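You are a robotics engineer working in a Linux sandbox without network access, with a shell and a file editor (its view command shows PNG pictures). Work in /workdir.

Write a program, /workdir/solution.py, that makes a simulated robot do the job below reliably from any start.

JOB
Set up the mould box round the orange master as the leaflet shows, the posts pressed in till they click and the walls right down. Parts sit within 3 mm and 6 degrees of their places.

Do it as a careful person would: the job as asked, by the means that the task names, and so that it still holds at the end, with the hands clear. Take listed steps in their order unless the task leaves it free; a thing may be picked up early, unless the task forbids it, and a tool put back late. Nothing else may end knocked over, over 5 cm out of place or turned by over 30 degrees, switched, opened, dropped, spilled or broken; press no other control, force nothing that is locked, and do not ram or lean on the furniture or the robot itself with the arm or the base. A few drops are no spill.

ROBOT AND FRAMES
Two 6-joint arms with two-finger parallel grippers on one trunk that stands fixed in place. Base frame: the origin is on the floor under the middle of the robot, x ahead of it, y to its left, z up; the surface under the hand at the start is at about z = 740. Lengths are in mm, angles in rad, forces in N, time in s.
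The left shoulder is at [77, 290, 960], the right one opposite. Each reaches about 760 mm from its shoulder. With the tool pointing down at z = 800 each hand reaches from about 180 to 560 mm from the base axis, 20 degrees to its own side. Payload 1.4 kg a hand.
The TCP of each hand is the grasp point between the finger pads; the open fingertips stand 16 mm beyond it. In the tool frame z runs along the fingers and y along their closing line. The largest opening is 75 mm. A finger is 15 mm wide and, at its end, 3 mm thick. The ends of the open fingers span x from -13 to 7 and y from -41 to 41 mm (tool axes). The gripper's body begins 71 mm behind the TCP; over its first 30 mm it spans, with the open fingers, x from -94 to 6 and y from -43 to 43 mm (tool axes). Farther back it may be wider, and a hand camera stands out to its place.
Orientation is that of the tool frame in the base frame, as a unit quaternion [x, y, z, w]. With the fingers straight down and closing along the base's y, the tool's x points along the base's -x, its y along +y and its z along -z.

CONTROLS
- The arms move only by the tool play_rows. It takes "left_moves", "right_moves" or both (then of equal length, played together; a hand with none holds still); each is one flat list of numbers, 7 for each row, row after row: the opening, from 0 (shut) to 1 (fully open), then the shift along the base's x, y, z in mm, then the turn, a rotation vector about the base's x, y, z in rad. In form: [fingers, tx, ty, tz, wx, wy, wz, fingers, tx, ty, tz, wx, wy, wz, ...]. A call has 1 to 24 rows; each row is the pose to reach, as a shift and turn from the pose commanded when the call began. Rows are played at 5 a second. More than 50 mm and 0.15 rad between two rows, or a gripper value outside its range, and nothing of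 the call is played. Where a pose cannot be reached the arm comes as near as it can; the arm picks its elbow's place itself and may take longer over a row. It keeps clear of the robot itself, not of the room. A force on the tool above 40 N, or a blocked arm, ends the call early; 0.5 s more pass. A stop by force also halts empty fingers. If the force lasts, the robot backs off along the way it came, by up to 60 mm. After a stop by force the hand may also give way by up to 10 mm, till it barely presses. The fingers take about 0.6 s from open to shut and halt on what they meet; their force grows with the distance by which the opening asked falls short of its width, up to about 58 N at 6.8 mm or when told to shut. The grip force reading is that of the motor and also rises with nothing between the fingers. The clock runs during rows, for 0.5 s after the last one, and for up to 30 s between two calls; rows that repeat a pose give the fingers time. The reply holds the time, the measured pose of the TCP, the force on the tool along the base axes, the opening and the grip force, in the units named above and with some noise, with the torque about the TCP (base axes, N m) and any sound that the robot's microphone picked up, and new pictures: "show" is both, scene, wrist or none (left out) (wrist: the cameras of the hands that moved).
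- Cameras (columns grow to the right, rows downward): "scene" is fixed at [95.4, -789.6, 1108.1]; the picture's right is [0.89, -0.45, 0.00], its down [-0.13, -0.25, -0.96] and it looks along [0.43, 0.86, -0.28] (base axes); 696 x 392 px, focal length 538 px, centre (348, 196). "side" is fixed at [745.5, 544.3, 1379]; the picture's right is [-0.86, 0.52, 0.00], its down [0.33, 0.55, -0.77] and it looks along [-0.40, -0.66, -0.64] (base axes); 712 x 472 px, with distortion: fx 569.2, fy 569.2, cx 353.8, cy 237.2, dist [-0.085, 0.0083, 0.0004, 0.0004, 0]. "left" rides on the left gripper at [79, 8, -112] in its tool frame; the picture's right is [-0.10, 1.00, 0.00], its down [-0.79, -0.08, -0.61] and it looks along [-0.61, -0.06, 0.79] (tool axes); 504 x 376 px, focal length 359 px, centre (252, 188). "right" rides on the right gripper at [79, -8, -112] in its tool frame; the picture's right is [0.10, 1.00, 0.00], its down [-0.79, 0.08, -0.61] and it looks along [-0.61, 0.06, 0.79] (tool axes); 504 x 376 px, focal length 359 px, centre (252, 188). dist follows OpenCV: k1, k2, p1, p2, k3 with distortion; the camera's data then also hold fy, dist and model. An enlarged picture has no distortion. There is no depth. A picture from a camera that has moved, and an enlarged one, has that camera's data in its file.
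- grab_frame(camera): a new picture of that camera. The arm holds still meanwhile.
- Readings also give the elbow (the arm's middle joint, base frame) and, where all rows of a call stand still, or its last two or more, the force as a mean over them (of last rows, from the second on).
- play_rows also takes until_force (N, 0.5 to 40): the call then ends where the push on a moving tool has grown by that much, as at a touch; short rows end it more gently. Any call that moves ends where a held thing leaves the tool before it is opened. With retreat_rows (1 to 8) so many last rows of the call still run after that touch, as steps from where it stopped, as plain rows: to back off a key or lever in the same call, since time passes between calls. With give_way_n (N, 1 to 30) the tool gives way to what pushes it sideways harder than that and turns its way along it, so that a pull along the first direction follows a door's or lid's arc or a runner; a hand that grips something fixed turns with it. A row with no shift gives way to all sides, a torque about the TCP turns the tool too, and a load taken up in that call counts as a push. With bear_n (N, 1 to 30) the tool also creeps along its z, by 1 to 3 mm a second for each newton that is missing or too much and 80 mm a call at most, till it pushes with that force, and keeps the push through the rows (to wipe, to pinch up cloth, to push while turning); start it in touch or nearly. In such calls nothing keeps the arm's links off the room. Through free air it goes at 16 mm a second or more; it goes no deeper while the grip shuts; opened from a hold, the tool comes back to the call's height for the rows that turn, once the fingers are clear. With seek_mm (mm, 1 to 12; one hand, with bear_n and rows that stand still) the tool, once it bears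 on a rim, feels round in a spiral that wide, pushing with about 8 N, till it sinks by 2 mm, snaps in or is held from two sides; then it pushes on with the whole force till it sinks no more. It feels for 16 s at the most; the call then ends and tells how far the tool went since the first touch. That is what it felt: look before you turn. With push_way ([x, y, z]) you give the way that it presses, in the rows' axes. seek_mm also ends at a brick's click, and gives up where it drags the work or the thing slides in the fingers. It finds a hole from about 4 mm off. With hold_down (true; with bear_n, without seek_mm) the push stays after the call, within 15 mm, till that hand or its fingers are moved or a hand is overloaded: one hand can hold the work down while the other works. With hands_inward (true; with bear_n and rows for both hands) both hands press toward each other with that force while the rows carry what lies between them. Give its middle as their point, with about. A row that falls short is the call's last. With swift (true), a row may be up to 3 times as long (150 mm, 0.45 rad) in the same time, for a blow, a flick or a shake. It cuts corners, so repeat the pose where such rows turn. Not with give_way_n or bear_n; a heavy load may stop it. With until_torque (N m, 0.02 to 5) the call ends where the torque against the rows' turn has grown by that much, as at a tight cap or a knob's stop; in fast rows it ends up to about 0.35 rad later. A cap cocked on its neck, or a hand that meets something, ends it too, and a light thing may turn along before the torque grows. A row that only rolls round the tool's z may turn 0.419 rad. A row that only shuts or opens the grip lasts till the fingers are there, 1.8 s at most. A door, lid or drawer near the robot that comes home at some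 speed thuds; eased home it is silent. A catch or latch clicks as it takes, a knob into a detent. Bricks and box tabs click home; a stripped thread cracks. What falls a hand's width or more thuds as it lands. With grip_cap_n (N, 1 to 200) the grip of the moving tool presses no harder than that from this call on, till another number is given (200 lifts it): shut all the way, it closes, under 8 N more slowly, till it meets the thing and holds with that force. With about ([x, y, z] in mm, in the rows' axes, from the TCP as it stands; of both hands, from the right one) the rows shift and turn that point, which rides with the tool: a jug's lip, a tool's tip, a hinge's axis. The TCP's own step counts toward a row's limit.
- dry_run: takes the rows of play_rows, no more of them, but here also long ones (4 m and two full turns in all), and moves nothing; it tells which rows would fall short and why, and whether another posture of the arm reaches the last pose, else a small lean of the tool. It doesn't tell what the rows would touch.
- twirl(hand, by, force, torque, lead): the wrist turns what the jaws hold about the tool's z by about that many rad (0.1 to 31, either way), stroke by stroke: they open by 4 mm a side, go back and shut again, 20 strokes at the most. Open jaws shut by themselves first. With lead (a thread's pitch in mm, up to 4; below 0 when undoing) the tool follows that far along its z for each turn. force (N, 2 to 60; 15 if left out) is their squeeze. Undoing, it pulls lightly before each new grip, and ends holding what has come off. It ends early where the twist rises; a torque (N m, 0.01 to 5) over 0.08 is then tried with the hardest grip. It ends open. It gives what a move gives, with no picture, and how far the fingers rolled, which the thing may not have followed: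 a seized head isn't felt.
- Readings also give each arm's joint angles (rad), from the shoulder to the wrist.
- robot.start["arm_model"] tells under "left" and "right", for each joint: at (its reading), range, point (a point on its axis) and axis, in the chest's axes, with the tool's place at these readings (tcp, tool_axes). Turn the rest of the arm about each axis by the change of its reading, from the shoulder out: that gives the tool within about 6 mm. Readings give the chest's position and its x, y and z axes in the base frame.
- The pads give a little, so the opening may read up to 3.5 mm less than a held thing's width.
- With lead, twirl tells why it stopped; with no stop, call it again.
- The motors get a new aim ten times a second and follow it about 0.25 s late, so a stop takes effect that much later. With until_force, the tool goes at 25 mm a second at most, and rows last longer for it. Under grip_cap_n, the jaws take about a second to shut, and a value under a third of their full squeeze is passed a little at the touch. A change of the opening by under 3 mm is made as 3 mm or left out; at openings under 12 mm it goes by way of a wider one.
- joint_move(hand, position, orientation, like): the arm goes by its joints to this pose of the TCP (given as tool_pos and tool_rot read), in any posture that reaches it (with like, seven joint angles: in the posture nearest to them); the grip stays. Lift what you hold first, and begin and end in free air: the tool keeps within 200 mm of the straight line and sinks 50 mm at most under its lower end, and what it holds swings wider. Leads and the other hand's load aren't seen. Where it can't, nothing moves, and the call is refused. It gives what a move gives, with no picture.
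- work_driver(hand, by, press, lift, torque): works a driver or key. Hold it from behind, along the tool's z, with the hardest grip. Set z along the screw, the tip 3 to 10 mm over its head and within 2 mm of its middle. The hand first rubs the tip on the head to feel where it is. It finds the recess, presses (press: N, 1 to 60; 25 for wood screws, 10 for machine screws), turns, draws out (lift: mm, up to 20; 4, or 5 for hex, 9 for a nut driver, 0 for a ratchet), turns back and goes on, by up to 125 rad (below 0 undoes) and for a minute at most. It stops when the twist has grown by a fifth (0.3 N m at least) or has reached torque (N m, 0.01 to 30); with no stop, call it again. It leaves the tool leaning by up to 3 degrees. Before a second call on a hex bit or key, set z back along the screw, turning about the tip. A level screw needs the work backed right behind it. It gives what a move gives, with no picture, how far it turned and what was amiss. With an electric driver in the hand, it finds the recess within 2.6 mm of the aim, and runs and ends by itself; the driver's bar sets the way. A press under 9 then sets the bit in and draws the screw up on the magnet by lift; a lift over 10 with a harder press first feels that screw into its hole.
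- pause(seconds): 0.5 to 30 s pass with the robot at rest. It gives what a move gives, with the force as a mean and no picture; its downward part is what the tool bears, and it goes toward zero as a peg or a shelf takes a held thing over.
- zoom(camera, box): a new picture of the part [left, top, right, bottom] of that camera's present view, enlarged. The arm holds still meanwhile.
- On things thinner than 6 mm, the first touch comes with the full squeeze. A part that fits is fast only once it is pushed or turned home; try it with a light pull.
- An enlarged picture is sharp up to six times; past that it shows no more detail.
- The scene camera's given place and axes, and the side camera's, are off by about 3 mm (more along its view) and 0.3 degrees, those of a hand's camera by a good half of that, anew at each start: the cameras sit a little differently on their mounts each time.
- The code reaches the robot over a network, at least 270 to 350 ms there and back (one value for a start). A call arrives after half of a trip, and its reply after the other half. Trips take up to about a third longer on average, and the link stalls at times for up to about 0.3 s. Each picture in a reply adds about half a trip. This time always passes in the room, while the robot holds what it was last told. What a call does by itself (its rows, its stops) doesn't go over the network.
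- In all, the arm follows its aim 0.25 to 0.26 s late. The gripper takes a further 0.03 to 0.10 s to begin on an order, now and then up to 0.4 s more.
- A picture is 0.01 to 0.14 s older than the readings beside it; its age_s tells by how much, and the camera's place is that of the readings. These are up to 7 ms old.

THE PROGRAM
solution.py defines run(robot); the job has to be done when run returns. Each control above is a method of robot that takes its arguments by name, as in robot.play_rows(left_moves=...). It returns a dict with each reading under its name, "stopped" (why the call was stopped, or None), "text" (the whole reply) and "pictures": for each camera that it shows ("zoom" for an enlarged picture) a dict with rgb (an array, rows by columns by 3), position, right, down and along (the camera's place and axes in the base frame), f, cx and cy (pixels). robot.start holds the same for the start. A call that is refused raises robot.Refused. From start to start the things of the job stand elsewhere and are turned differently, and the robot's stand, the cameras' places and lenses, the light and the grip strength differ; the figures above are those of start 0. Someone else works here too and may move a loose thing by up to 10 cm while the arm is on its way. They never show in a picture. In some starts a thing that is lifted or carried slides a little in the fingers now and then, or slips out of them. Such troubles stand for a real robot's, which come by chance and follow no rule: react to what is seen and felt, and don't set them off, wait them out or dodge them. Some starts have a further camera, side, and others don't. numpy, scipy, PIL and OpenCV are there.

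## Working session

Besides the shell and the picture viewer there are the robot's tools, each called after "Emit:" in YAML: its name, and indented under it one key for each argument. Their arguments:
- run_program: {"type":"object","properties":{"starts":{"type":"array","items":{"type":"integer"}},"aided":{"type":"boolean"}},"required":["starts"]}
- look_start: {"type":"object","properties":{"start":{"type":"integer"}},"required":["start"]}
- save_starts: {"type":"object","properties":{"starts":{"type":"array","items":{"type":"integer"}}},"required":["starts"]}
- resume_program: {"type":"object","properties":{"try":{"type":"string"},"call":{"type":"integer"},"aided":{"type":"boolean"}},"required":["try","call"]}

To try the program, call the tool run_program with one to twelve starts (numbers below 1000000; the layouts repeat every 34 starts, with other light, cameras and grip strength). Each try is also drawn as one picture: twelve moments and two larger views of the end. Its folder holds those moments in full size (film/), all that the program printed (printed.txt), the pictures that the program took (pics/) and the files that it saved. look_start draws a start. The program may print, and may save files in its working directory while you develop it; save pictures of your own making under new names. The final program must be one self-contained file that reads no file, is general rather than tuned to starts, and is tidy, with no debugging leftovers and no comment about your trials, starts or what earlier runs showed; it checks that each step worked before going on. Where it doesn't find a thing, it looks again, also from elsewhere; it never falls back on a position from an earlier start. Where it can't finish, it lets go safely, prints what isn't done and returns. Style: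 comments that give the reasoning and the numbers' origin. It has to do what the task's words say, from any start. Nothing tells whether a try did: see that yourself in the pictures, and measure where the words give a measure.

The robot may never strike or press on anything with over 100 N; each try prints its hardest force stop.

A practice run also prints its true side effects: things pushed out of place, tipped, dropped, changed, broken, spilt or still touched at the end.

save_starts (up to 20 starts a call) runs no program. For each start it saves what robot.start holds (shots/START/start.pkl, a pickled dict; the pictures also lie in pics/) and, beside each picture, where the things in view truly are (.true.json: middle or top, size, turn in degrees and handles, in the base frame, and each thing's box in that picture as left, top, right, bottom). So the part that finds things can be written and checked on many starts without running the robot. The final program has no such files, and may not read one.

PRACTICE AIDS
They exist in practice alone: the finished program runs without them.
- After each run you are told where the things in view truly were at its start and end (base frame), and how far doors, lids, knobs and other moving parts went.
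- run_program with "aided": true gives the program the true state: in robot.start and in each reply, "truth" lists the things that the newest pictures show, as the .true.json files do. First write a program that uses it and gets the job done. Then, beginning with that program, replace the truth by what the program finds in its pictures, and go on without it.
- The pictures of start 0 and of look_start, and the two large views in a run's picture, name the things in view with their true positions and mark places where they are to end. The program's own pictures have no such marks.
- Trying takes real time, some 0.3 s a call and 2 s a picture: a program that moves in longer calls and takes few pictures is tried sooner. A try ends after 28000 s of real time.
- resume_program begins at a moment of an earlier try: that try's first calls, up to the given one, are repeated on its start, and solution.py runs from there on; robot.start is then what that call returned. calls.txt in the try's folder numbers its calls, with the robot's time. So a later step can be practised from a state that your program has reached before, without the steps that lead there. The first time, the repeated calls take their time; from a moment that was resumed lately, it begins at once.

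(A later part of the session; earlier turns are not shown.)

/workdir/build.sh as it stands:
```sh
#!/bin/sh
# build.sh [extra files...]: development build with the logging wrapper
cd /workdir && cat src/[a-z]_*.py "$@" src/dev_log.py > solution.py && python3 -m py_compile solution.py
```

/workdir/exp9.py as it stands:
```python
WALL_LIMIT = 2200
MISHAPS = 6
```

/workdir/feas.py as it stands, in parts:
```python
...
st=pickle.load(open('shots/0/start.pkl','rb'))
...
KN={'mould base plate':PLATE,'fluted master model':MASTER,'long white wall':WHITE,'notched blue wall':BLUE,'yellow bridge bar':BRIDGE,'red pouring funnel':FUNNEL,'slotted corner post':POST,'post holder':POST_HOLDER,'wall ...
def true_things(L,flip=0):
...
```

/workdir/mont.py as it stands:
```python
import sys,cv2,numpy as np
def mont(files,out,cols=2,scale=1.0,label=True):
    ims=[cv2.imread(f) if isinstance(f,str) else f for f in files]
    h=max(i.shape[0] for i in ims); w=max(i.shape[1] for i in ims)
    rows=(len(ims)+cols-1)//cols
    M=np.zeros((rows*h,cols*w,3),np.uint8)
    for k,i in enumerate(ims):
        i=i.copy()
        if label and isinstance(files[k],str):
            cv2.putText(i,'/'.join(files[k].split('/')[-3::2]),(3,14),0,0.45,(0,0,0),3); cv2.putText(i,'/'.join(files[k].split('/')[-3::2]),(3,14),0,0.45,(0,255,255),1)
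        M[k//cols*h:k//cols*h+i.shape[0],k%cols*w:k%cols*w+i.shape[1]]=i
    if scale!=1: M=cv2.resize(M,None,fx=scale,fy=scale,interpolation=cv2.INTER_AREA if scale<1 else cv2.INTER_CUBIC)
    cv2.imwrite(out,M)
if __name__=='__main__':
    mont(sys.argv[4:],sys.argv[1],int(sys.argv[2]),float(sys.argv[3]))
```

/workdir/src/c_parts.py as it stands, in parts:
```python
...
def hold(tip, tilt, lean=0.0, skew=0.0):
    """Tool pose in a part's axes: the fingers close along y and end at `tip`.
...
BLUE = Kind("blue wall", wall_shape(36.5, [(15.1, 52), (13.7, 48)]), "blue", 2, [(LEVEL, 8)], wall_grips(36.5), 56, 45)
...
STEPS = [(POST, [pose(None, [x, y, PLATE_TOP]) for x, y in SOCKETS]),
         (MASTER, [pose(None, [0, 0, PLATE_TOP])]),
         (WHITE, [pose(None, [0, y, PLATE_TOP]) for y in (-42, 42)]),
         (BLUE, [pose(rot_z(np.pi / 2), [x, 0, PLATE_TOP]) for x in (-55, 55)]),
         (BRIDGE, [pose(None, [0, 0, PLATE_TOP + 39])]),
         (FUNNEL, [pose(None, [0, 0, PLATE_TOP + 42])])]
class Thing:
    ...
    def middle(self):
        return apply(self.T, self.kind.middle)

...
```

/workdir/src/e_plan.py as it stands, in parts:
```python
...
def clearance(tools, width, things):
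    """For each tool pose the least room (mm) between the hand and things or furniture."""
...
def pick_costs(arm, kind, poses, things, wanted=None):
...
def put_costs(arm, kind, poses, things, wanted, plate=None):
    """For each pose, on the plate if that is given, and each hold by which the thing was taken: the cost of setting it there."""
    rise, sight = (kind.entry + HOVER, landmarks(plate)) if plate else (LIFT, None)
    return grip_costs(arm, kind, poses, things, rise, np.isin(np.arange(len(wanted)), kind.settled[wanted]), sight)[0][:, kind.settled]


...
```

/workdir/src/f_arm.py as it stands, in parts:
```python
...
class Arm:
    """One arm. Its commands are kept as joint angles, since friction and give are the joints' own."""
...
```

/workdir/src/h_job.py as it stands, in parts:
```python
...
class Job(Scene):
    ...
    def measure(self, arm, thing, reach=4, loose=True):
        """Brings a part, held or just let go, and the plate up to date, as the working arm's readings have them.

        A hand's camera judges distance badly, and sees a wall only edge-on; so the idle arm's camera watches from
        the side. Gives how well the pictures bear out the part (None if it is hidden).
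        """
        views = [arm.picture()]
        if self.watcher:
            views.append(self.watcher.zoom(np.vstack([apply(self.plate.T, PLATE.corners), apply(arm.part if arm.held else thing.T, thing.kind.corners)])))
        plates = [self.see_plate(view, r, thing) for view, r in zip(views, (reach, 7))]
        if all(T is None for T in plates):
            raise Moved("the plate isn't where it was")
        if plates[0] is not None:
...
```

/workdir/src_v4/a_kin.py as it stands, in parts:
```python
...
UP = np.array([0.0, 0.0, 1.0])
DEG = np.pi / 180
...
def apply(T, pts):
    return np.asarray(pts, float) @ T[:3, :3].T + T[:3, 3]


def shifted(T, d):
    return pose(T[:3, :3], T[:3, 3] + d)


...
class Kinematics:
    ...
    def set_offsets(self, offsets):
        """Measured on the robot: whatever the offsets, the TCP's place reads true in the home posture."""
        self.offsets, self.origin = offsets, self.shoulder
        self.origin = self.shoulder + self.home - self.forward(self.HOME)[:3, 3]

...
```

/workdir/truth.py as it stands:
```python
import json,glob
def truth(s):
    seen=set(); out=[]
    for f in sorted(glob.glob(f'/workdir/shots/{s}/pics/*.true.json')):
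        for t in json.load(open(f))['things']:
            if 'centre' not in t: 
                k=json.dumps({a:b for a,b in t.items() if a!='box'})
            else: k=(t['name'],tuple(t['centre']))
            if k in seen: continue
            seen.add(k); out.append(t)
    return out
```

```bash
cd /workdir && cat feas2.py; cat exp11.py; export OMP_NUM_THREADS=1 OPENBLAS_NUM_THREADS=1; python3 nl.py runs/020_start85 400 575 move,trouble,pass,placed,gripped,fallen | cut -c1-200
```

```text
from feas import *
from multiprocessing import Pool
TENT=Shape().solid(np.array([[x,y,z] for x in(-210,210) for y,z in((-96.5,0),(96.5,0),(37,265))]))
def one(s):
    t0=time.time(); things=true_things(truth(s),s%2); plate=[t for t in things if t.kind is PLATE][0]; msg=[]
    LT=pickle.load(open('leaf.pkl','rb')).get(s)
    for a in arms: a.far=max([625]+[apply(t.T,t.kind.corners)[:,0].max() for t in things])
    for kind,places in STEPS:
        places=list(places)
        for it in range(12):
            parts=[t for t in things if t.kind is kind and not t.home]; parts=[t for t in parts if t.place is not None] or parts
            if not places or not parts: break
            m=next_move(arms,things,parts,plate,np.array(places),lambda s,r:True)
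            if m is None or m.goal is None:
                msg.append(kind.name[:2]+(':NONE' if m is None else ':PICKONLY')); p=parts[0]; p.home=True; p.place=places.pop(); p.T=plate.T@p.place; continue
            h=np.linalg.inv(m.thing.T)@m.tool
            msg.append(kind.name[:1]+('L' if m.thing.T[2,2]<.5 else '')+('>' if m.place is None else ':')+'%.0f%s'%(m.cost,m.arm.side[0])+'%d'%round(np.degrees(np.arccos(-m.settled[2,2]))))
            c=TENT.distance(apply(inv(LT)@m.tool,hand_points(int(m.opening))[0])).min() if LT is not None else 99
            if c<30: msg.append('[leaf %.0f x%.0f]'%(c,m.tool[0,3]))
            if kind is BRIDGE:
                sw=apply(m.tool@inv(m.settled),kind.shape.points); tt=min(((t.kind.bulk.distance(apply(inv(t.T),sw)).min(),t.kind.name) for t in things if t is not m.thing))
                msg.append('(skew %.0f x%.0f near %.0f %s leaf %.0f)'%(np.degrees(np.arccos(min(1,abs(h[1,1])))),m.settled[0,3],*tt,TENT.distance(apply(inv(LT),sw)).min() if LT is not None else 999))
            ly=m.thing.lying; m.thing.T=m.goal; m.thing.place=m.place
            if m.place is not None and not ly: m.thing.home=True; places=[p for p in places if not np.allclose(p,m.place)]
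    return '%d %s %.0fs'%(s,' '.join(m for i,m in enumerate(msg) if '[' in m or i>[j for j,x in enumerate(msg) if x[0]=='w'][-1]),time.time()-t0)
if __name__=='__main__':
    with Pool(2) as p:
        for r in p.imap(one,[int(a) for a in sys.argv[1:]] or range(34)): print(r,flush=True)
WALL_LIMIT = 3000
MISHAPS = 14; SEED = 1
# Drill: lets parts go on purpose, to practise finding and taking them again.
_make, _rise, _watch, _build = Job.make, Arm.rise, Job.watch, Job.build_in
DRILL = {}
def _plan(job):
    if not DRILL:
        rng = DRILL["rng"] = np.random.default_rng(int(abs(job.robot.start["left_tool_pos"][0] * 1000 + job.robot.start["right_tool_pos"][1] * 77)) + globals().get("SEED", 0))
        kinds = [WHITE, BLUE, FUNNEL]
        DRILL["todo"] = {k: rng.choice(["lift", "way", "over"], p=[0.6, 0.3, 0.1]) for k in kinds}
def _drop(arm, how):
    print("DRILL", arm.held.kind.name, how, apply(arm.part, arm.held.kind.middle).round(), len(arm.robot.log))
    arm.robot.note("drill", arm.held.kind.name, how)
    del DRILL["todo"][arm.held.kind]
    arm.grip(min(arm.width + 8, 75))
    arm.robot.pause(seconds=0.5)
    arm.grip(0.0)
    arm.play([arm.aim] * 2)
def make(self, move):
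    _plan(self); _make(self, move)
def build_in(self, arm, place):
    how, rng = DRILL["todo"].get(arm.held.kind), DRILL["rng"]
    if how == "lift":
        arm.rise(rng.uniform(2, 45)); _drop(arm, how)
    elif how == "way":
        turn, _ = self.best_turn(arm, self.plate.T @ place, True)
        q = arm.solve(self.tool_at(arm, place @ turn, 60))[0][0]
        self.travel(arm, arm.true.forward(arm.lifted(arm.q + rng.uniform(0.05, 0.6) * (q - arm.q), self.height()))); _drop(arm, how)
    _build(self, arm, place)
def watch(self, arm, place):
    _watch(self, arm, place)
    if DRILL["todo"].get(arm.held.kind) == "over":
        _drop(arm, "over")
Job.make, Job.build_in, Job.watch = make, build_in, watch
407 gripped 45.6 [ 0.5  0.2 -1.3  0.1  0.1 -0.3]
434 placed master 0.73 [-0.1  0.3 -0.   0.3 -0.6 -0. ]
434 move white wall right 3.4 tilt 36 [  0. -42.]
444 gripped 3.9 [ 0.6  0.1  0.4  0.1 -0.2  0.1]
485 placed white wall 0.95 [ 0.1 -0.3 -0.2 -0.5 -0.1 -0.1]
485 move white wall left 2.4 tilt 12 [ 0. 42.]
494 gripped 4.2 [-0.1 -1.3  2.  -0.3 -0.1 -0.1]
519 placed white wall 0.86 [ 0.1  0.  -0.3  0.2 -0.  -0. ]
519 move blue wall left 3.0 tilt 24 [-55.   0.]
529 gripped 3.9 [1.7 0.8 1.2 0.1 0.  0.2]
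562 placed blue wall 0.83 [ 0.1  0.6 -0.1  0.1 -0.2  0.5]
562 move blue wall right 6.2 tilt 24 None
571 gripped 3.9 [ 1.   0.8  1.8  0.1 -0.3 -0.1]
574 pass right blue wall 39.9 [366.8 -72.  948. ] z [0.21, 0.76, -0.61] taker z [0.51, -0.7, -0.5]
```

```bash
cd /workdir && cat src/a_kin.py
```

```text
from contextlib import suppress
from functools import lru_cache
from itertools import islice, product

import numpy as np
import cv2
from scipy.linalg import block_diag
from scipy.optimize import least_squares
from scipy.spatial import ConvexHull
from scipy.spatial.transform import Rotation

UP = np.array([0.0, 0.0, 1.0])
DEG = np.pi / 180


# ---------------------------------------------------------------- poses (4 x 4, mm)

def pose(R=None, p=(0, 0, 0)):
    T = np.eye(4)
    if R is not None:
        T[:3, :3] = R
    T[:3, 3] = p
    return T


def inv(T):
    R = T[:3, :3].T
    return pose(R, -R @ T[:3, 3])


def rot(v):
    return cv2.Rodrigues(np.asarray(v, float))[0]


def rotvec(R):
    return Rotation.from_matrix(R).as_rotvec()


def rot_z(a):
    return rot([0, 0, a])


def apply(T, pts):
    return np.asarray(pts, float) @ T[:3, :3].T + T[:3, 3]


def shifted(T, d):
    return pose(T[:3, :3], T[:3, 3] + d)


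def unit(v):
    v = np.asarray(v, float)
    return v / np.maximum(np.linalg.norm(v, axis=-1, keepdims=True), 1e-12)


def turn_between(a, b):
    """The least turn that takes one direction to another."""
    return unit(np.cross(a, b) + 1e-9) * np.arccos(np.clip(a @ b, -1, 1))


def wrap(a, period=2 * np.pi):
    return (a + period / 2) % period - period / 2


def gap(A, B):
    """Shift and turn (base axes) that take pose A to pose B."""
    return B[:3, 3] - A[:3, 3], rotvec(B[:3, :3] @ A[:3, :3].T)


def nudged(T, shift, turn):
    return pose(rot(turn) @ T[:3, :3], T[:3, 3] + shift)


def between(A, B, s):
    shift, turn = gap(A, B)
    return nudged(A, s * shift, s * turn)


# ---------------------------------------------------------------- kinematics

class Kinematics:
    """Closed-form model of one arm: a swivel, three parallel pitch joints, wrist yaw and roll.

    The link lengths are those of robot.start["arm_model"], turned back to the straight posture.
    """
    SHOULDER_OUT, UPPER, FORE, WRIST = 20.0, 264.0, (245.0, 60.0), 74.0
    TCP = np.array([44.0, 0.0, 166.3])      # from the crossing of the last two axes, tool axes
    LEAST_BEND = 0.4                        # a straighter elbow adds 10 mm of reach and steers badly
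    USED = [0, 1, 3, 4, 5, 6]               # the third of the seven readings is no joint
    HOME = np.array([0, 0.3, 1.56, 1.27, 1.57, 0])      # the hand straight down, ahead of its shoulder

    def __init__(self, start, side, gains=np.zeros(6)):
        model = start["arm_model"][side]
        self.sign = float(np.sign(model["axis"][0][2]))
        self.origin = self.shoulder = np.array([*model["point"][0][:2], model["point"][1][2]]) + np.round(start["chest position"])
        self.low, self.high = np.array(model["range"])[self.USED].T
        # The true joint angles less their readings: in the home posture, and for each rad away from it.
        self.offsets, self.gains = np.zeros(6), gains
        self.home = self.forward(self.HOME)[:3, 3]

    def errors(self, q):
        return self.offsets + self.gains * (q - self.HOME)

    def set_offsets(self, offsets):
        """Measured on the robot: whatever the offsets, the TCP's place reads true in the home posture."""
        self.offsets, self.origin = offsets, self.shoulder
        self.origin = self.shoulder + self.home - self.forward(self.HOME)[:3, 3]

    def chain(self, q):
        """For joint angles (n, 6): tool poses (n, 4, 4), and a point and the direction of each axis."""
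        q = np.atleast_2d(q + self.errors(q))
        n = len(q)
        az = self.sign * q[:, 0]
        out = np.stack([np.cos(az), np.sin(az), np.zeros(n)], 1)
        side = np.cross(UP, out)

        def pitched(a):
            c, s = np.cos(a)[:, None], np.sin(a)[:, None]
            return c * out - s * UP, s * out + c * UP

        shoulder = self.origin + self.SHOULDER_OUT * out
        elbow = shoulder + self.UPPER * pitched(q[:, 1])[1]
        ahead, above = pitched(q[:, 1] + q[:, 2] - np.pi / 2)
        wrist = elbow + self.FORE[0] * ahead + self.FORE[1] * above
        ahead, above = pitched(q[:, 1] + q[:, 2] + q[:, 3] - np.pi / 2)
        cross = wrist + self.WRIST * ahead
        yaw = (-self.sign * (q[:, 4] - np.pi / 2))[:, None]
        z = np.cos(yaw) * ahead + np.sin(yaw) * side
        y0 = np.cross(above, z)
        roll = (self.sign * q[:, 5])[:, None]
        x = -np.cos(roll) * above + np.sin(roll) * y0
        T = np.tile(np.eye(4), (n, 1, 1))
        T[:, :3, :3] = np.stack([x, np.cross(z, x), z], 2)
        T[:, :3, 3] = cross + T[:, :3, :3] @ self.TCP
        points = np.stack([np.tile(self.origin, (n, 1)), shoulder, elbow, wrist, cross, cross], 1)
        axes = np.stack([np.tile(self.sign * UP, (n, 1)), side, side, side, -self.sign * above, self.sign * z], 1)
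        return T, points, axes

    def forward(self, q):
        return self.chain(q)[0][0]

    def jacobian(self, q, point):
        """Shift (mm) and turn of a point that rides with the tool, per rad of each joint: (6, 6)."""
        _, points, axes = self.chain(q)
        return np.hstack([np.cross(axes[0], point - points[0]), axes[0]]).T

    def inverse(self, T):
        """Joint angles (n, 6), elbow up, and the least distance (rad) to a limit: below 0 if out of reach.

        For a pose out of reach the angles are those of a near pose within the limits.
        """
        T = np.asarray(T).reshape(-1, 4, 4)
        R = T[:, :3, :3]
        w = T[:, :3, 3] - R @ self.TCP - self.origin
        az = np.arctan2(w[:, 1], w[:, 0])
        out = np.stack([np.cos(az), np.sin(az), np.zeros(len(T))], 1)
        side = np.cross(UP, out)
        x, z = R[:, :, 0], R[:, :, 2]
        yaw = np.arcsin(np.clip((z * side).sum(1), -1, 1))
        pitch = wrap(np.arctan2(-z[:, 2], (z * out).sum(1)) - 0.8) + 0.8
        above = np.sin(pitch)[:, None] * out + np.cos(pitch)[:, None] * UP
        roll = np.arctan2((x * np.cross(above, z)).sum(1), -(x * above).sum(1))
        r = np.hypot(w[:, 0], w[:, 1]) - self.SHOULDER_OUT - self.WRIST * np.cos(pitch)
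        h = w[:, 2] + self.WRIST * np.sin(pitch)
        fore, kink = np.hypot(*self.FORE), np.arctan2(self.FORE[0], self.FORE[1])
        c = (r * r + h * h - self.UPPER ** 2 - fore ** 2) / (2 * self.UPPER * fore)
        least = self.LEAST_BEND + self.errors(self.LEAST_BEND - kink + np.pi / 2)[2]
        spare = np.where(c < 1, np.arccos(np.clip(c, -1, 1)), 1 - c) - least
        bend = np.maximum(spare, 0) + least
        q2 = np.arctan2(r, h) - np.arctan2(fore * np.sin(bend), self.UPPER + fore * np.cos(bend))
        q3 = bend - kink + np.pi / 2
        q = np.stack([self.sign * az, q2, q3, pitch - q2 - q3 + np.pi / 2,
                      np.pi / 2 - self.sign * yaw, self.sign * roll], 1)
        q -= self.errors(q) / (1 + self.gains)
        margin = np.minimum(np.minimum(q - self.low, self.high - q).min(1), spare)
        return np.clip(q, self.low, self.high), margin
```

```bash
cd /workdir && export OMP_NUM_THREADS=1 OPENBLAS_NUM_THREADS=1; cat feas.py | head -50; sed -i "s/' '.join(m for i,m in enumerate(msg) if '\[' in m or i>\[j for j,x in enumerate(msg) if x\[0\]=='w'\]\[-1\])/' '.join(m for m in msg if m[0] not in '(')/" feas2.py; ./build.sh exp9.py; time python3 feas2.py
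```

```text
from dev import *
from truth import truth
st=pickle.load(open('shots/0/start.pkl','rb'))
class R0: start=st
arms=[Arm(R0,'left'),Arm(R0,'right')]
KN={'mould base plate':PLATE,'fluted master model':MASTER,'long white wall':WHITE,'notched blue wall':BLUE,'yellow bridge bar':BRIDGE,'red pouring funnel':FUNNEL,'slotted corner post':POST,'post holder':POST_HOLDER,'wall holder':WALL_HOLDER,'funnel holder':FUNNEL_HOLDER}
def true_things(L,flip=0):
    out=[]
    for t in L:
        k=KN.get(t['name'])
        if k is None: continue
        R=rot_z(t['yaw']*DEG); c=np.array(t['centre'],float)
        if k is POST and t['tilt']>45: R=R@rot_z(flip*np.pi)@ON_SIDE
        m=k.middle if k is not PLATE else np.array([0,0,12.])
        if k in (POST_HOLDER,WALL_HOLDER,FUNNEL_HOLDER,MASTER,BRIDGE): T=pose(R,[c[0],c[1],t['foot_top_z'][0]])
        else: T=pose(R,c-R@m)
        out.append(Thing(k,T))
    W=[t for t in out if t.kind in (WHITE,BLUE)]
    if len(W)==4 and not any(t.kind is WALL_HOLDER for t in out):
        c=np.mean([w.T[:3,3] for w in W],0); out.append(Thing(WALL_HOLDER,pose(W[0].T[:3,:3],[c[0],c[1],740])))
    return out
if __name__=='__main__':
  print(len(hand_points(38)[0]))
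  RISE={POST:22,MASTER:18,WHITE:62,BLUE:62,BRIDGE:20,FUNNEL:25}
  for s in range(34):
    t0=time.time()
    things=true_things(truth(s),s%2); plate=[t for t in things if t.kind is PLATE][0]; msg=[]
    for kind,places in STEPS:
        places=list(places); parts=[t for t in things if t.kind is kind]
        parts.sort(key=lambda t:t.T[2,2])
        for p in parts:
            others=[t for t in things if t is not p]; best=(np.inf,); pk=pl=np.inf
            for a in arms:
                c0=grip_costs(a,kind,[p.T],others,18)[0][0]+kind.costs
                c1=grip_costs(a,kind,[plate.T@P for P in places],others,RISE[kind])[0]
                pk=min(pk,c0.min()); pl=min(pl,(c1+kind.costs).min())
                c=c0+c1; i,j=np.unravel_index(c.argmin(),c.shape)
                if c[i,j]<best[0]: best=(c[i,j],a.side,i,j)
            tag=kind.name[:2]+('L' if p.T[2,2]<.5 else '')
            msg.append(tag+(':%.0f%s'%(best[0],best[1][0]) if best[0]<np.inf else ':[%.0f|%.0f]'%(pk,pl)))
            P=places.pop(best[2] if best[0]<np.inf else 0); p.T=plate.T@P
    print(s,np.round(plate.T[:2,3]),' '.join(msg),'%.0fs'%(time.time()-t0),flush=True)
0 p:2l24 p:2r24 pL:8l64 p:2l12 pL>6l90 pL:4l59 p:1r0 m:2r20 w:2r0 w:3r24 b:2r24 b:2r12 b:8r42 f:2l36 12s
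1 p:2l0 pL>5l90 pL:3l42 p:2r0 pL>5l90 pL:3l48 p:1l0 pL>6l90 pL:3l48 p:1l0 m:2l20 w:2r0 w:2r12 b:2r12 b:2r24 b:5l50 f:3l43 13s
2 p:2l0 p:2l24 pL:3l54 p:2l12 pL:3l54 p:1l0 m:2l20 w:2r12 w:3r36 b:2r12 b:14r36 b:13l30 f:2l28 9s
3 p:2l0 p:2l0 pL:5l48 p:1l0 pL:8l59 p:1l0 m:3l43 w:2r0 w:3r0 b:2r12 b:6r24 b:7r42 f:2l10 7s
4 p:3l36 p:2l12 pL:3l54 p:2l12 pL:4l59 p:1l0 m:2l20 w:3r24 w:4r48 b:3r36 b:10r48 b:3l30 f:2l28 4s
5 p:2l0 p:2l0 p:2l24 pL:5l54 p:1r0 m:2l20 w:2r0 w:2r0 b:2r12 b:2r12 b>7r30 b:2l0 f:2r10 13s
6 p:3l36 p:2l24 p:2l12 pL:4l64 p:1l0 m:2l20 w:3l24 w:3r24 b:3l36 b:2r12 b:4r42 f:2l20 11s
7 p:2l0 pL:4l42 p:1l0 pL:5l64 p:1l0 pL>9l90 pL:3l54 p:1l0 m:2l20 w:2r12 w:2r0 b:2r12 b:2r24 b:2l15 f:2l20 11s
8 p:2l0 pL:4l59 p:2r0 pL:5l64 p:1l0 pL>5l90 pL:4r54 p:1l0 m:2l20 w:2r0 w:2r0 b:2r12 b:12r24 b:3l30 f:3l43 9s
9 p:2l12 p:1l0 pL:4l59 p:1l0 pL>4l90 pL:3l48 p:1l0 m:2l28 w:3l24 w:2r12 b:3l36 b:2r12 b:10l30 f:2l10 16s
10 p:2l12 p:1l0 pL:8l64 p:1r0 pL>7l110 pL:3r54 p:1r0 m:2l28 w:2r0 w:3r0 b:2r12 b:13r36 b:2r15 f:2l10 6s
11 p:2l24 pL:3l54 p:2l0 pL:3l54 p:1l0 pL>5l70 pL:4r59 p:1r0 m:3l43 w:2r12 w:3r24 b:2r12 b:10r36 b:10l42 f:2l36 13s
12 p:2l24 p:3l36 pL:4l59 p:1l0 pL:5l59 p:1r0 m:4l50 w:2r12 w:3r24 b:2r12 b:3r36 b:21r50 f:2l20 7s
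13 p:3l48 p:3r48 pL:4l64 p:2l24 pL>5l90 pL:4r59 p:2r12 m:2r28 w:3r24 w:4r48 b:2r24 b:11r48 b>5l0 b:3r30 f:3l36 13s
14 p:2l12 pL:4l59 p:1l0 pL>5l90 pL:4l54 p:1l0 pL>6l90 pL:4l54 p:1l0 m:2l20 w:3r24 w:2r12 b:3r36 b:2r12 b>14l42 b:2l0 f:2l10 20s
15 p:2l12 p:1l0 pL:7l64 p:1l0 pL>5l90 pL:3l54 p:1l0 m:2l36 w:2r12 w:2r0 b:2r12 b:2r12 b:5r42 f:3l43 10s
16 p:2l24 pL:4l59 p:2l24 pL:4l59 p:2l0 pL>5l90 pL:3l42 p:1l0 m:2l20 w:3r24 w:3r36 b:4l36 b:2r24 b>21r42 b:2l0 f:2l20 15s
17 p:2l24 pL:3l54 p:2l12 pL:3l54 p:2l0 pL:3l54 p:1l0 m:2l28 w:2l12 w:3r36 b:5l36 b:3r36 b>27l50 b:2l15 f:3l43 9s
18 p:1l0 p:2l12 pL:6l64 p:2l0 pL>5l90 pL:4l59 p:1l0 m:2l20 w:2r0 w:2r12 b:2r12 b:3r24 b:4l30 f:2l28 6s
19 p:1l0 p:2l24 p:1l0 pL:5l59 p:1r0 m:3l36 w:2r0 w:2r0 b:2r12 b:2r12 b:8r42 f:3l43 15s
20 p:3l36 p:2l24 pL>5l90 pL:3l54 p:2l12 pL>5l90 pL:3l54 p:1l0 m:3r43 w:2r12 w:4r36 b:3r36 b:12r24 b:3l15 f:2l20 10s
21 p:2l0 p:1l0 pL>4l90 pL:3l48 p:1l0 pL>6l70 pL:4r59 p:1l0 m:2l28 w:3l36 w:2r0 b:2r24 b:2r12 b:14l42 [leaf 27 x643] f:2l10 18s
22 p:2l24 p:3l36 pL:3l48 p:2l12 pL:4l54 p:1l0 m:3l43 w:3r12 w:3r36 b:2r12 b:10r48 b:12l42 f:2l20 8s
23 p:2l0 p:1l0 pL:4l42 p:1l0 pL>6l70 pL:4r59 p:1l0 m:2l28 w:2r0 w:2r12 b:2r12 b:3r36 b:3r30 f:3r43 9s
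24 p:2l0 p:2l24 pL:5l64 p:1l0 pL>7l90 pL:4l54 p:1r0 m:2l20 w:2r0 w:2r0 b:2r12 b:2r12 b:4l42 f:2l20 10s
25 p:2l0 p:2r24 p:1l0 pL:4l59 p:1l0 m:3l43 w:2r12 w:2r0 b:2r12 b:2r12 b:3r30 f:2l10 9s
26 p:2l0 pL:4l59 p:1r0 pL>5r90 pL:3r54 p:1r0 pL>7l90 pL:4l59 p:1l0 m:2l20 w:2r0 w:2r12 b:2r12 b:3r24 b:3l30 f:3l43 13s
27 p:3l36 pL:3r54 p:2r0 pL:3l42 p:2l0 pL>5l110 pL:3r54 p:1r0 m:3l43 w:2r0 w:4r36 b:2r12 b:2r24 b>18r42 b:2r0 f:3l43 11s
28 p:2l12 p:1l0 pL:4l59 p:1l0 pL>4l90 pL:3l54 p:1l0 m:3l43 [leaf 27 x698] w:3l24 w:3r24 b:2r24 b:4r36 b:3l30 f:3l43 9s
29 p:2l24 pL:4r42 p:2r0 pL:4l64 p:1r0 pL:8l64 p:1r0 m:2l36 w:2r0 w:2r12 b:2r12 b:3r24 b>16l50 b:2r0 f:2r36 8s
30 p:2l24 pL:4l59 p:2l12 pL>5l90 pL:3l42 p:2l0 pL>5l90 pL:3l42 p:1l0 m:2l28 w:3r12 w:8r36 b:3r36 b:19r24 b>21l50 b:2l15 f:2r36 14s
31 p:2l24 p:3r36 p:2l12 pL:4l59 p:1r0 m:2l36 w:2r12 w:2r0 b:2r12 b:2r24 b:4r30 f:2l28 7s
32 p:2l12 p:2l24 p:2l24 pL>4l90 pL:3l54 p:1l0 m:2l20 w:3l36 w:3r24 b:5l48 b:10r24 b>20r50 b:2l15 f:6l50 12s
33 p:2l12 pL:4l59 p:1l0 pL:4l54 p:1l0 pL:5l59 p:1l0 m:2r28 w:2r0 w:2r12 b:2r12 b:2r24 b:15r50 [leaf 29 x653] f:3l43 11s
real	3m5.311s
user	5m57.781s
sys	0m1.787s
```

```bash
cd /workdir && export OMP_NUM_THREADS=1 OPENBLAS_NUM_THREADS=1; head -20 dev.py; cat > t42.py <<'EOF'
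from feas import *
import sys
D=pickle.load(open('runs/020_start85/log.pkl','rb'))
class R1: start=dict(D['log'][0][2],pictures=st['pictures'])
arms=[Arm(R1,'left'),Arm(R1,'right')]
for a,o in zip(arms,([ 0.3, -0.2, -0.6, -2.1,  0.6,  3. ],[ 0.5,  0.2, -0.4, -0.5,  1.6,  3. ])): a.true.set_offsets(np.array(o)*DEG)
K={k.name:k for k in KN.values()}
th=[n for n in D['notes'] if n[1]=='things'][0][2]
things=[Thing(K[n],T) for n,T in th]
plate=things[0]
for t in things: print(t.kind.name,t.middle.round(),round(np.degrees(np.arctan2(t.T[1,0],t.T[0,0]))))
tt=true_things(truth(17))
for t in tt: print('  true17',t.kind.name,t.middle.round(),round(np.degrees(np.arctan2(t.T[1,0],t.T[0,0]))))
print([a.true.origin for a in arms])
for kind,places in STEPS[:3]:
    for t,p in zip([t for t in things if t.kind is kind],places): t.T=plate.T@p; t.place=p; t.home=True
blues=[t for t in things if t.kind is BLUE]
places=np.array(dict(STEPS)[BLUE])
for b in blues:
    others=[t for t in things if t is not b]
    for a in arms:
        (picks,),_,_=pick_costs(a,BLUE,[b.T],others)
        puts=put_costs(a,BLUE,plate.T@places,others,np.ones(len(picks),bool),plate)
        print(b.middle.round(),a.side,'pick',picks.min().round(1),np.isfinite(picks).sum(),'put',puts.min(1).round(1),np.isfinite(puts).sum(1),'both',(picks+puts).min(1).round(1))
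EOF
python3 t42.py
```

```text
import json,glob,pickle,hashlib,os,sys,time
from PIL import Image
from mont import mont
def load_src(*names):
    for n in (names or [f for f in sorted(glob.glob('/workdir/src/[a-z]_*.py'))]):
        exec(compile(open(n).read(),n,'exec'),globals())
load_src()
np.set_printoptions(precision=2,suppress=True,linewidth=190)
def load_pic(f):
    p=json.load(open(f[:-4]+'.json')); p['rgb']=np.array(Image.open(f).convert('RGB')); return p
def draw(view,items,scale=2,img=None,dot=1):
    im=cv2.resize(view.rgb[:,:,::-1],None,fx=scale,fy=scale,interpolation=cv2.INTER_CUBIC) if img is None else img
    for it in items:
        shape,T=it[:2]; cov=it[2] if len(it)>2 else (); col=it[3] if len(it)>3 else (0,255,0)
        p,t,w=visible_edges(view,shape,T,cov)
        for u in view.project(apply(T,p)):
            cv2.circle(im,tuple(np.round(((u+0.5)*scale-0.5)*16).astype(int)),int(16*dot),col,-1,cv2.LINE_AA,4)
    return im
def shape_fit(make,par,views,Ts,free,schedule=((12,2.0),(8,1.5),(4,1.0),(2.5,0.7),(2,0.7),(1.5,0.7)),prior=(30,0.1),covers=None,verbose=True):
    """fit shape parameters and one pose per view"""
base plate [505. 110. 747.] 0
post [385. 271. 750.] 147
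bridge [660.  44. 750.] 83
post [527. 266. 784.] 0
blue wall [437. -61. 775.] 70
white wall [481. -78. 775.] 70
master [605. 246. 758.] 0
post [417. 339. 750.] 136
post [494. 391. 750.] 141
white wall [391. -45. 773.] 70
blue wall [524. -99. 775.] 70
funnel [685. 461. 764.] 0
wall holder [458. -71. 749.] 70
post holder [499. 289. 751.] -1
funnel holder [613. 357. 752.] 0
  true17 base plate [506. 110. 747.] 180
  true17 master [608. 243. 756.] 160
  true17 white wall [391. -46. 774.] -110
  true17 blue wall [436. -62. 774.] -110
  true17 white wall [481. -79. 774.] -110
  true17 blue wall [526. -95. 774.] -110
  true17 bridge [662.  43. 749.] 82
  true17 funnel [687. 462. 763.] 97
  true17 post [417. 336. 750.] 17
  true17 post [385. 268. 750.] 66
  true17 post [495. 389. 750.] 87
  true17 post [528. 264. 783.] -90
  true17 wall holder [458. -70. 749.] -110
[array([ 48.44, 302.24, 958.  ]), array([  56.07, -300.39,  959.88])]
[437. -61. 775.] left pick 1.2 214 put [1.2 3.3] [218  35] both [3.2 inf]
[437. -61. 775.] right pick 0.7 358 put [15.8  inf] [70  0] both [17.8  inf]
[524. -99. 775.] left pick inf 0 put [1.2 3.3] [218  35] both [inf inf]
[524. -99. 775.] right pick 1.2 278 put [15.8  inf] [35  0] both [17.8  inf]
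```

```bash
cd /workdir && export OMP_NUM_THREADS=1 OPENBLAS_NUM_THREADS=1; cat truth.py; ls shots | tr '\n' ' '; cat > t43.py <<'EOF'
import pickle,glob,numpy as np
np.set_printoptions(precision=1,suppress=True,linewidth=200)
seen={}
for f in sorted(glob.glob('runs/0[12]*/log.pkl')):
    s=int(f.split('start')[1].split('/')[0])
    if s in seen: continue
    D=pickle.load(open(f,'rb')); st=D['log'][0][2]
    pl=[t['centre'] for t in st.get('truth',[]) if 'base plate' in t['name']]
    seen[s]=(s%34,s,np.array(st['arm_model']['left']['point'][0]),np.array(st['arm_model']['right']['point'][0]),np.array(st['chest position']),np.array(pl))
for v in sorted(seen.values(),key=lambda v:v[:2]): print(*v)
EOF
python3 t43.py
```

```text
import json,glob
def truth(s):
    seen=set(); out=[]
    for f in sorted(glob.glob(f'/workdir/shots/{s}/pics/*.true.json')):
        for t in json.load(open(f))['things']:
            if 'centre' not in t: 
                k=json.dumps({a:b for a,b in t.items() if a!='box'})
            else: k=(t['name'],tuple(t['centre']))
            if k in seen: continue
            seen.add(k); out.append(t)
    return out
0 1 10 11 12 13 14 15 16 17 18 19 2 20 21 22 23 24 25 26 27 28 29 3 30 31 32 33 4 5 6 7 8 9 0 68 [ 60.  300.  -40.9] [  60.  -300.   -40.9] [  0.1  -0.1 959.9] [[461. -51. 752.]]
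1 69 [ 60.  300.  -40.9] [  60.  -300.   -40.9] [  0.1   0.  960. ] [[397.  -4. 752.]]
2 70 [ 60.  300.  -40.9] [  60.  -300.   -40.9] [ -0.  -0. 960.] [[454.  16. 752.]]
3 71 [ 60.  300.  -40.9] [  60.  -300.   -40.9] [ -0.    0.1 960. ] [[402.   6. 752.]]
4 72 [ 60.  300.  -40.9] [  60.  -300.   -40.9] [ -0.2  -0.1 960.2] [[468.  41. 752.]]
5 73 [ 60.  300.  -40.9] [  60.  -300.   -40.9] [ -0.   -0.1 959.9] [[340. -98. 752.]]
6 40 [ 60.  300.  -40.9] [  60.  -300.   -40.9] [  0.1  -0.2 960. ] [[481.  24. 752.]]
7 75 [ 60.  300.  -40.9] [  60.  -300.   -40.9] [ -0.1   0.1 959.9] [[361.  34. 752.]]
8 76 [ 60.  300.  -40.9] [  60.  -300.   -40.9] [ -0.    0.1 959.9] [[391.   7. 752.]]
9 77 [ 60.  300.  -40.9] [  60.  -300.   -40.9] [ -0.   -0.1 959.8] [[431.  63. 752.]]
10 78 [ 60.  300.  -40.9] [  60.  -300.   -40.9] [ -0.1   0.  960.1] [[338. -34. 752.]]
11 79 [ 60.  300.  -40.9] [  60.  -300.   -40.9] [  0.    0.  959.9] [[426.  35. 752.]]
12 80 [ 60.  300.  -40.9] [  60.  -300.   -40.9] [  0.1   0.2 959.8] [[461. -16. 752.]]
13 47 [ 60.  300.  -40.9] [  60.  -300.   -40.9] [  0.1  -0.  960.1] [[560. -39. 752.]]
13 81 [ 60.  300.  -40.9] [  60.  -300.   -40.9] [ -0.1   0.1 960. ] [[560. -39. 752.]]
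14 48 [ 60.  300.  -40.9] [  60.  -300.   -40.9] [  0.    0.  959.9] [[390.  48. 752.]]
14 82 [ 60.  300.  -40.9] [  60.  -300.   -40.9] [ -0.2   0.1 959.9] [[390.  48. 752.]]
15 49 [ 60.  300.  -40.9] [  60.  -300.   -40.9] [ -0.1   0.2 959.9] [[366.   9. 752.]]
15 83 [ 60.  300.  -40.9] [  60.  -300.   -40.9] [  0.1  -0.1 959.9] [[366.   9. 752.]]
16 50 [ 60.  300.  -40.9] [  60.  -300.   -40.9] [ -0.1  -0.1 960. ] [[491.  58. 752.]]
16 84 [ 60.  300.  -40.9] [  60.  -300.   -40.9] [ -0.1  -0.  960.1] [[491.  58. 752.]]
17 51 [ 60.  300.  -40.9] [  60.  -300.   -40.9] [ -0.1   0.1 960. ] [[506. 110. 752.]]
17 85 [ 60.  300.  -40.9] [  60.  -300.   -40.9] [  0.1  -0.1 960. ] [[506. 110. 752.]]
18 52 [ 60.  300.  -40.9] [  60.  -300.   -40.9] [ -0.    0.2 960. ] [[349.   4. 752.]]
18 86 [ 60.  300.  -40.9] [  60.  -300.   -40.9] [  0.   -0.1 960.1] [[349.   4. 752.]]
19 53 [ 60.  300.  -40.9] [  60.  -300.   -40.9] [  0.2   0.1 960. ] [[369. -19. 752.]]
19 87 [ 60.  300.  -40.9] [  60.  -300.   -40.9] [ -0.1  -0.2 960.1] [[369. -19. 752.]]
20 54 [ 60.  300.  -40.9] [  60.  -300.   -40.9] [  0.   -0.  959.9] [[469.  10. 752.]]
20 88 [ 60.  300.  -40.9] [  60.  -300.   -40.9] [  0.1   0.2 960. ] [[469.  10. 752.]]
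21 55 [ 60.  300.  -40.9] [  60.  -300.   -40.9] [ -0.1   0.1 960.1] [[392.  46. 752.]]
21 89 [ 60.  300.  -40.9] [  60.  -300.   -40.9] [ -0.1   0.  960.1] [[392.  46. 752.]]
22 56 [ 60.  300.  -40.9] [  60.  -300.   -40.9] [  0.1   0.1 959.9] [[479.  19. 752.]]
22 90 [ 60.  300.  -40.9] [  60.  -300.   -40.9] [  0.1   0.  959.9] [[479.  19. 752.]]
23 57 [ 60.  300.  -40.9] [  60.  -300.   -40.9] [ -0.1   0.1 959.9] [[362.  40. 752.]]
23 91 [ 60.  300.  -40.9] [  60.  -300.   -40.9] [ -0.2  -0.  959.8] [[362.  40. 752.]]
24 58 [ 60.  300.  -40.9] [  60.  -300.   -40.9] [ -0.1  -0.2 960. ] [[407. -43. 752.]]
24 92 [ 60.  300.  -40.9] [  60.  -300.   -40.9] [ -0.1   0.1 960.1] [[407. -43. 752.]]
25 59 [ 60.  300.  -40.9] [  60.  -300.   -40.9] [ -0.   -0.  959.9] [[387. -17. 752.]]
25 93 [ 60.  300.  -40.9] [  60.  -300.   -40.9] [ -0.    0.3 959.8] [[387. -17. 752.]]
26 60 [ 60.  300.  -40.9] [  60.  -300.   -40.9] [  0.1   0.1 960.1] [[377. -11. 752.]]
26 94 [ 60.  300.  -40.9] [  60.  -300.   -40.9] [ -0.1   0.3 960.2] [[377. -11. 752.]]
27 95 [ 60.  300.  -40.9] [  60.  -300.   -40.9] [ -0.1   0.1 960.1] [[464. -45. 752.]]
28 96 [ 60.  300.  -40.9] [  60.  -300.   -40.9] [  0.   -0.1 959.9] [[427. 101. 752.]]
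30 64 [ 60.  300.  -40.9] [  60.  -300.   -40.9] [ -0.1   0.  960. ] [[466.  34. 752.]]
31 65 [ 60.  300.  -40.9] [  60.  -300.   -40.9] [ -0.1  -0.  959.9] [[426. -47. 752.]]
32 66 [ 60.  300.  -40.9] [  60.  -300.   -40.9] [  0.2  -0.2 960.1] [[472.  73. 752.]]
33 67 [ 60.  300.  -40.9] [  60.  -300.   -40.9] [ -0.1   0.1 959.9] [[377.  20. 752.]]
```

```bash
cd /workdir && export OMP_NUM_THREADS=1 OPENBLAS_NUM_THREADS=1; cat >> t42.py <<'EOF'
def desc(i):
    H=BLUE.holds[BLUE.settled[i]]; return (round(np.degrees(np.arctan2(-H[0,2],-H[2,2]))),round(apply(H,[1,0,16])[0]),round(apply(H,[1,0,16])[2]))
b=blues[0]; others=[t for t in things if t is not b]; a=arms[0]
(picks,),_,_=pick_costs(a,BLUE,[b.T],others)
puts=put_costs(a,BLUE,plate.T@places,others,np.ones(len(picks),bool),plate)
def agg(c):
    d={}
    for i in np.flatnonzero(np.isfinite(c)): d[desc(i)]=min(d.get(desc(i),99),round(c[i],1))
    return sorted(d.items())
print('pick',agg(picks)); print('put2',agg(puts[1]))
for tilt in range(20,80,4):
    H=hold([0,0,33],tilt); out=[]
    for T in (b.T,plate.T@places[1]):
        for turn in BLUE.turns:
            tool=T@turn@H; q,m=a.solve(tool); up=a.solve(shifted(tool,63*UP))[1]
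            out.append('m%.2f/%.2f y%.2f c%.0f'%(m[0],up[0],q[0,4]-np.pi/2,clearance(tool[None],13,others)[0]))
    print(tilt,out)
EOF
python3 t42.py | tail -18
```

```text
[524. -99. 775.] right pick 1.2 278 put [15.8  inf] [35  0] both [17.8  inf]
pick [((-45, -28, 43), np.float64(6.7)), ((-45, -20, 43), np.float64(6.7)), ((-36, -20, 33), np.float64(2.3)), ((-36, -10, 33), np.float64(2.0)), ((-36, 0, 33), np.float64(1.7)), ((-36, 10, 33), np.float64(2.0)), ((-36, 20, 33), np.float64(2.6)), ((-30, -28, 43), np.float64(6.8)), ((-30, -20, 43), np.float64(6.8)), ((-30, 20, 43), np.float64(7.2)), ((-30, 28, 43), np.float64(7.4)), ((-24, -20, 33), np.float64(2.3)), ((-24, -10, 33), np.float64(2.1)), ((-24, 0, 33), np.float64(1.9)), ((-24, 10, 33), np.float64(2.8)), ((-24, 20, 33), np.float64(5.2)), ((-12, -20, 33), np.float64(5.3)), ((-12, -10, 33), np.float64(5.6)), ((-12, 0, 33), np.float64(7.3)), ((-12, 10, 33), np.float64(7.8)), ((-12, 20, 33), np.float64(8.1)), ((0, -20, 33), np.float64(5.1)), ((0, -10, 33), np.float64(4.5)), ((0, 0, 33), np.float64(4.0)), ((0, 10, 33), np.float64(2.4)), ((0, 20, 33), np.float64(2.1)), ((0, 20, 43), np.float64(7.8)), ((0, 28, 43), np.float64(7.4)), ((12, -20, 33), np.float64(2.0)), ((12, -10, 33), np.float64(1.6)), ((12, 0, 33), np.float64(1.2)), ((12, 10, 33), np.float64(1.5)), ((12, 20, 33), np.float64(1.8)), ((15, -28, 43), np.float64(7.0)), ((15, -20, 43), np.float64(6.9)), ((15, 20, 43), np.float64(6.8)), ((15, 27, 43), np.float64(6.8)), ((24, -20, 33), np.float64(2.1)), ((24, -10, 33), np.float64(3.8)), ((24, 0, 33), np.float64(18.6)), ((30, -28, 43), np.float64(6.8)), ((30, -20, 43), np.float64(7.1))]
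put2 [((-60, 20, 43), np.float64(16.3)), ((-60, 28, 43), np.float64(18.5)), ((-58, 20, 33), np.float64(9.7)), ((-48, 10, 33), np.float64(3.9)), ((-48, 20, 33), np.float64(3.3))]
20 ['m-0.57/-0.67 y0.31 c10', 'm0.08/-0.35 y-0.34 c10', 'm-0.68/-0.80 y0.31 c10', 'm-0.43/-0.54 y-0.34 c10']
24 ['m-0.63/-0.74 y0.36 c10', 'm0.17/-0.08 y-0.41 c10', 'm-0.74/-0.86 y0.37 c10', 'm-0.24/-0.50 y-0.41 c10']
28 ['m-0.70/-0.81 y0.42 c10', 'm0.24/0.04 y-0.47 c10', 'm-0.81/-0.92 y0.43 c8', 'm-0.08/-0.46 y-0.48 c8']
32 ['m-0.78/-0.87 y0.48 c10', 'm0.31/0.13 y-0.54 c10', 'm-0.88/-0.98 y0.49 c6', 'm0.02/-0.42 y-0.55 c6']
36 ['m-0.85/-0.95 y0.53 c10', 'm0.36/0.21 y-0.61 c10', 'm-0.95/-1.05 y0.54 c4', 'm0.09/-0.23 y-0.62 c4']
40 ['m-0.93/-1.02 y0.58 c10', 'm0.41/0.27 y-0.69 c3', 'm-1.02/-1.12 y0.60 c2', 'm0.15/-0.09 y-0.69 c2']
44 ['m-1.02/-1.09 y0.63 c10', 'm0.45/0.33 y-0.76 c-1', 'm-1.10/-1.19 y0.65 c0', 'm0.20/0.00 y-0.77 c0']
48 ['m-1.10/-1.17 y0.67 c10', 'm0.48/0.38 y-0.83 c-5', 'm-1.18/-1.26 y0.69 c-1', 'm0.24/0.07 y-0.84 c-1']
52 ['m-1.19/-1.25 y0.71 c10', 'm0.51/0.42 y-0.90 c-6', 'm-1.27/-1.34 y0.74 c-5', 'm0.27/0.13 y-0.91 c-3']
56 ['m-1.28/-1.33 y0.75 c10', 'm0.54/0.46 y-0.97 c-14', 'm-1.36/-1.41 y0.78 c-5', 'm0.29/0.17 y-0.98 c-5']
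60 ['m-1.37/-1.41 y0.78 c10', 'm0.49/0.49 y-1.04 c-18', 'm-1.45/-1.49 y0.81 c-5', 'm0.31/0.21 y-1.05 c-5']
64 ['m-1.46/-1.49 y0.81 c1', 'm0.42/0.42 y-1.12 c-17', 'm-1.54/-1.57 y0.85 c-10', 'm0.33/0.24 y-1.12 c-12']
68 ['m-1.56/-1.56 y0.84 c-10', 'm0.35/0.35 y-1.19 c-11', 'm-1.63/-1.64 y0.88 c-13', 'm0.34/0.27 y-1.20 c-12']
72 ['m-1.65/-1.64 y0.86 c-20', 'm0.28/0.28 y-1.26 c-20', 'm-1.72/-1.71 y0.90 c-13', 'm0.27/0.27 y-1.27 c-13']
76 ['m-1.73/-1.71 y0.88 c-30', 'm0.21/0.21 y-1.33 c-30', 'm-1.80/-1.78 y0.92 c-23', 'm0.20/0.20 y-1.34 c-23']
```

```bash
cd /workdir && export OMP_NUM_THREADS=1 OPENBLAS_NUM_THREADS=1; python3 nl.py runs/020_start85 1013 1075 move,trouble,pass,placed,gripped,held,joint,hover,sunk,pressed,near | cut -c1-170; cat tr.py
```

```text
1013 joint blue wall [0.72 0.68 0.66] 1 [-0.1 -0.4 -0.6  0.4 -0.   0.2] ERR [ 0.4 -0.3 -0. ]
1013 placed blue wall 0.72 [-0.2 -0.5 -0.1  0.4 -0.   0.2]
1013 move bridge left 26.7 tilt 50 None
1020 near 0.71 [-0.5  0.9 -0.6]
1022 gripped 25.2 [ 1.5  0.5  3.2 -0.  -0.2 -0. ]
1023 trouble the bridge can't be set there as it is held
1027 held bridge 0.52 [-0.3 -0.5 -1.5 -0.7  0.5 -0.4]
1027 pass left bridge 2.2 [496.9 -36.2 949.4] z [0.26, -0.69, -0.67] taker z [0.34, 0.74, -0.58]
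1031 trouble the bridge has slid in the fingers
1035 held bridge 0.65 [-3.   0.5  3.3  0.4  0.1  0.4]
1040 held bridge 0.56 [ 3.6  0.7 -4.2 -1.4  0.1  0.9]
1040 joint bridge [0.54 0.62 0.69 0.66] 2 [-0.1  0.1 -0.1  0.1  0.1  0. ] ERR [ 1.   1.9 -0.8]
1043 held bridge 0.64 [-0.2  0.2 -0.2 -0.1  0.1  0.2]
1043 joint bridge [0.52 0.78 0.74 0.66] 2 [-0.1 -0.   0.  -0.   0.  -0. ] ERR [ 1.3  2.1 -1.1]
1043 hover [-4.4 -1.3 -0.8  0.2  0.4 -0.5]
1050 held bridge 0.65 [-0.6  0.6  0.2 -0.  -0.1 -0.3]
1050 joint bridge [0.53 0.76 0.74 0.66] 2 [-0.1  0.  -0.  -0.   0.   0. ] ERR [ 1.6  2.3 -1.9]
1050 hover [ 0.6  3.2 -0.2  0.3 -0.4  0.8]
1057 held bridge 0.64 [-0.1 -0.1 -0.  -0.1  0.1  0. ]
1057 joint bridge [0.53 0.76 0.72 0.65] 2 [-0.1  0.   0.   0.  -0.  -0. ] ERR [ 1.7  1.8 -1.9]
1057 hover [-1.2  0.9 -0.7  0.4 -0.1  0.2]
1061 held bridge 0.67 [ 0.5 -0.   0.2 -0.3 -0.   0.2]
1061 joint bridge [0.52 0.82 0.74 0.66] 2 [-0.1 -0.1 -0.  -0.  -0.  -0. ] ERR [ 1.2  2.4 -1.5]
1061 sunk [ 0.4 -0.4  1.6  0.5 -0.5  0.3]
1064 held bridge 0.66 [-0.7  0.1 -0.4 -0.1 -0.2  0. ]
1064 joint bridge [0.53 0.8  0.74 0.64] 2 [-0.  -0.1 -0.1  0.   0.  -0. ] ERR [ 1.1  1.5 -1.5]
1064 pressed [ 0.3 -0.2  1.5  0.3 -0.7  0.3] False
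1067 held bridge 0.65 [-0.   1.1  0.6 -0.7 -0.1 -0.4]
1067 joint bridge [0.56 0.77 0.73 0.65] 2 [-0.   0.  -0.  -0.  -0.   0.1] ERR [ 1.8  2.5 -2.1]
1067 pressed [ 1.   0.9  0.9  0.5 -0.2  1. ] False
1073 joint bridge [0.66 0.83 0.7  0.65] 2 [ 0.5 -2.1  2.1  0.3 -1.7 -1.8] ERR [ 1.1 -0.2 -0.2]
1073 placed bridge 0.83 [ 0.7 -2.2  2.9  0.3 -1.7 -1.8]
1073 trouble the bridge didn't stay in its place
# tr.py RUN name [lo hi]: truth of things with that name whenever it changes
import sys,pickle,numpy as np
D=pickle.load(open(sys.argv[1]+'/log.pkl','rb')); lo,hi=(int(sys.argv[3]),int(sys.argv[4])) if len(sys.argv)>3 else (0,10**9)
seen=[]
for i,(n,kw,r) in enumerate(D['log']):
    if not lo<=i<=hi: continue
    for t in r.get('truth') or []:
        if sys.argv[2] in t['name'] and 'holder' not in t['name']:
            c=np.r_[t['centre'],t['yaw']/3,t['tilt']/3]
            if not any(np.abs(c-s).max()<1.5 for s in seen): seen.append(c); print(i,t['name'],np.round(t['centre'],1),'yaw',t['yaw'],'tilt',t['tilt'])
```

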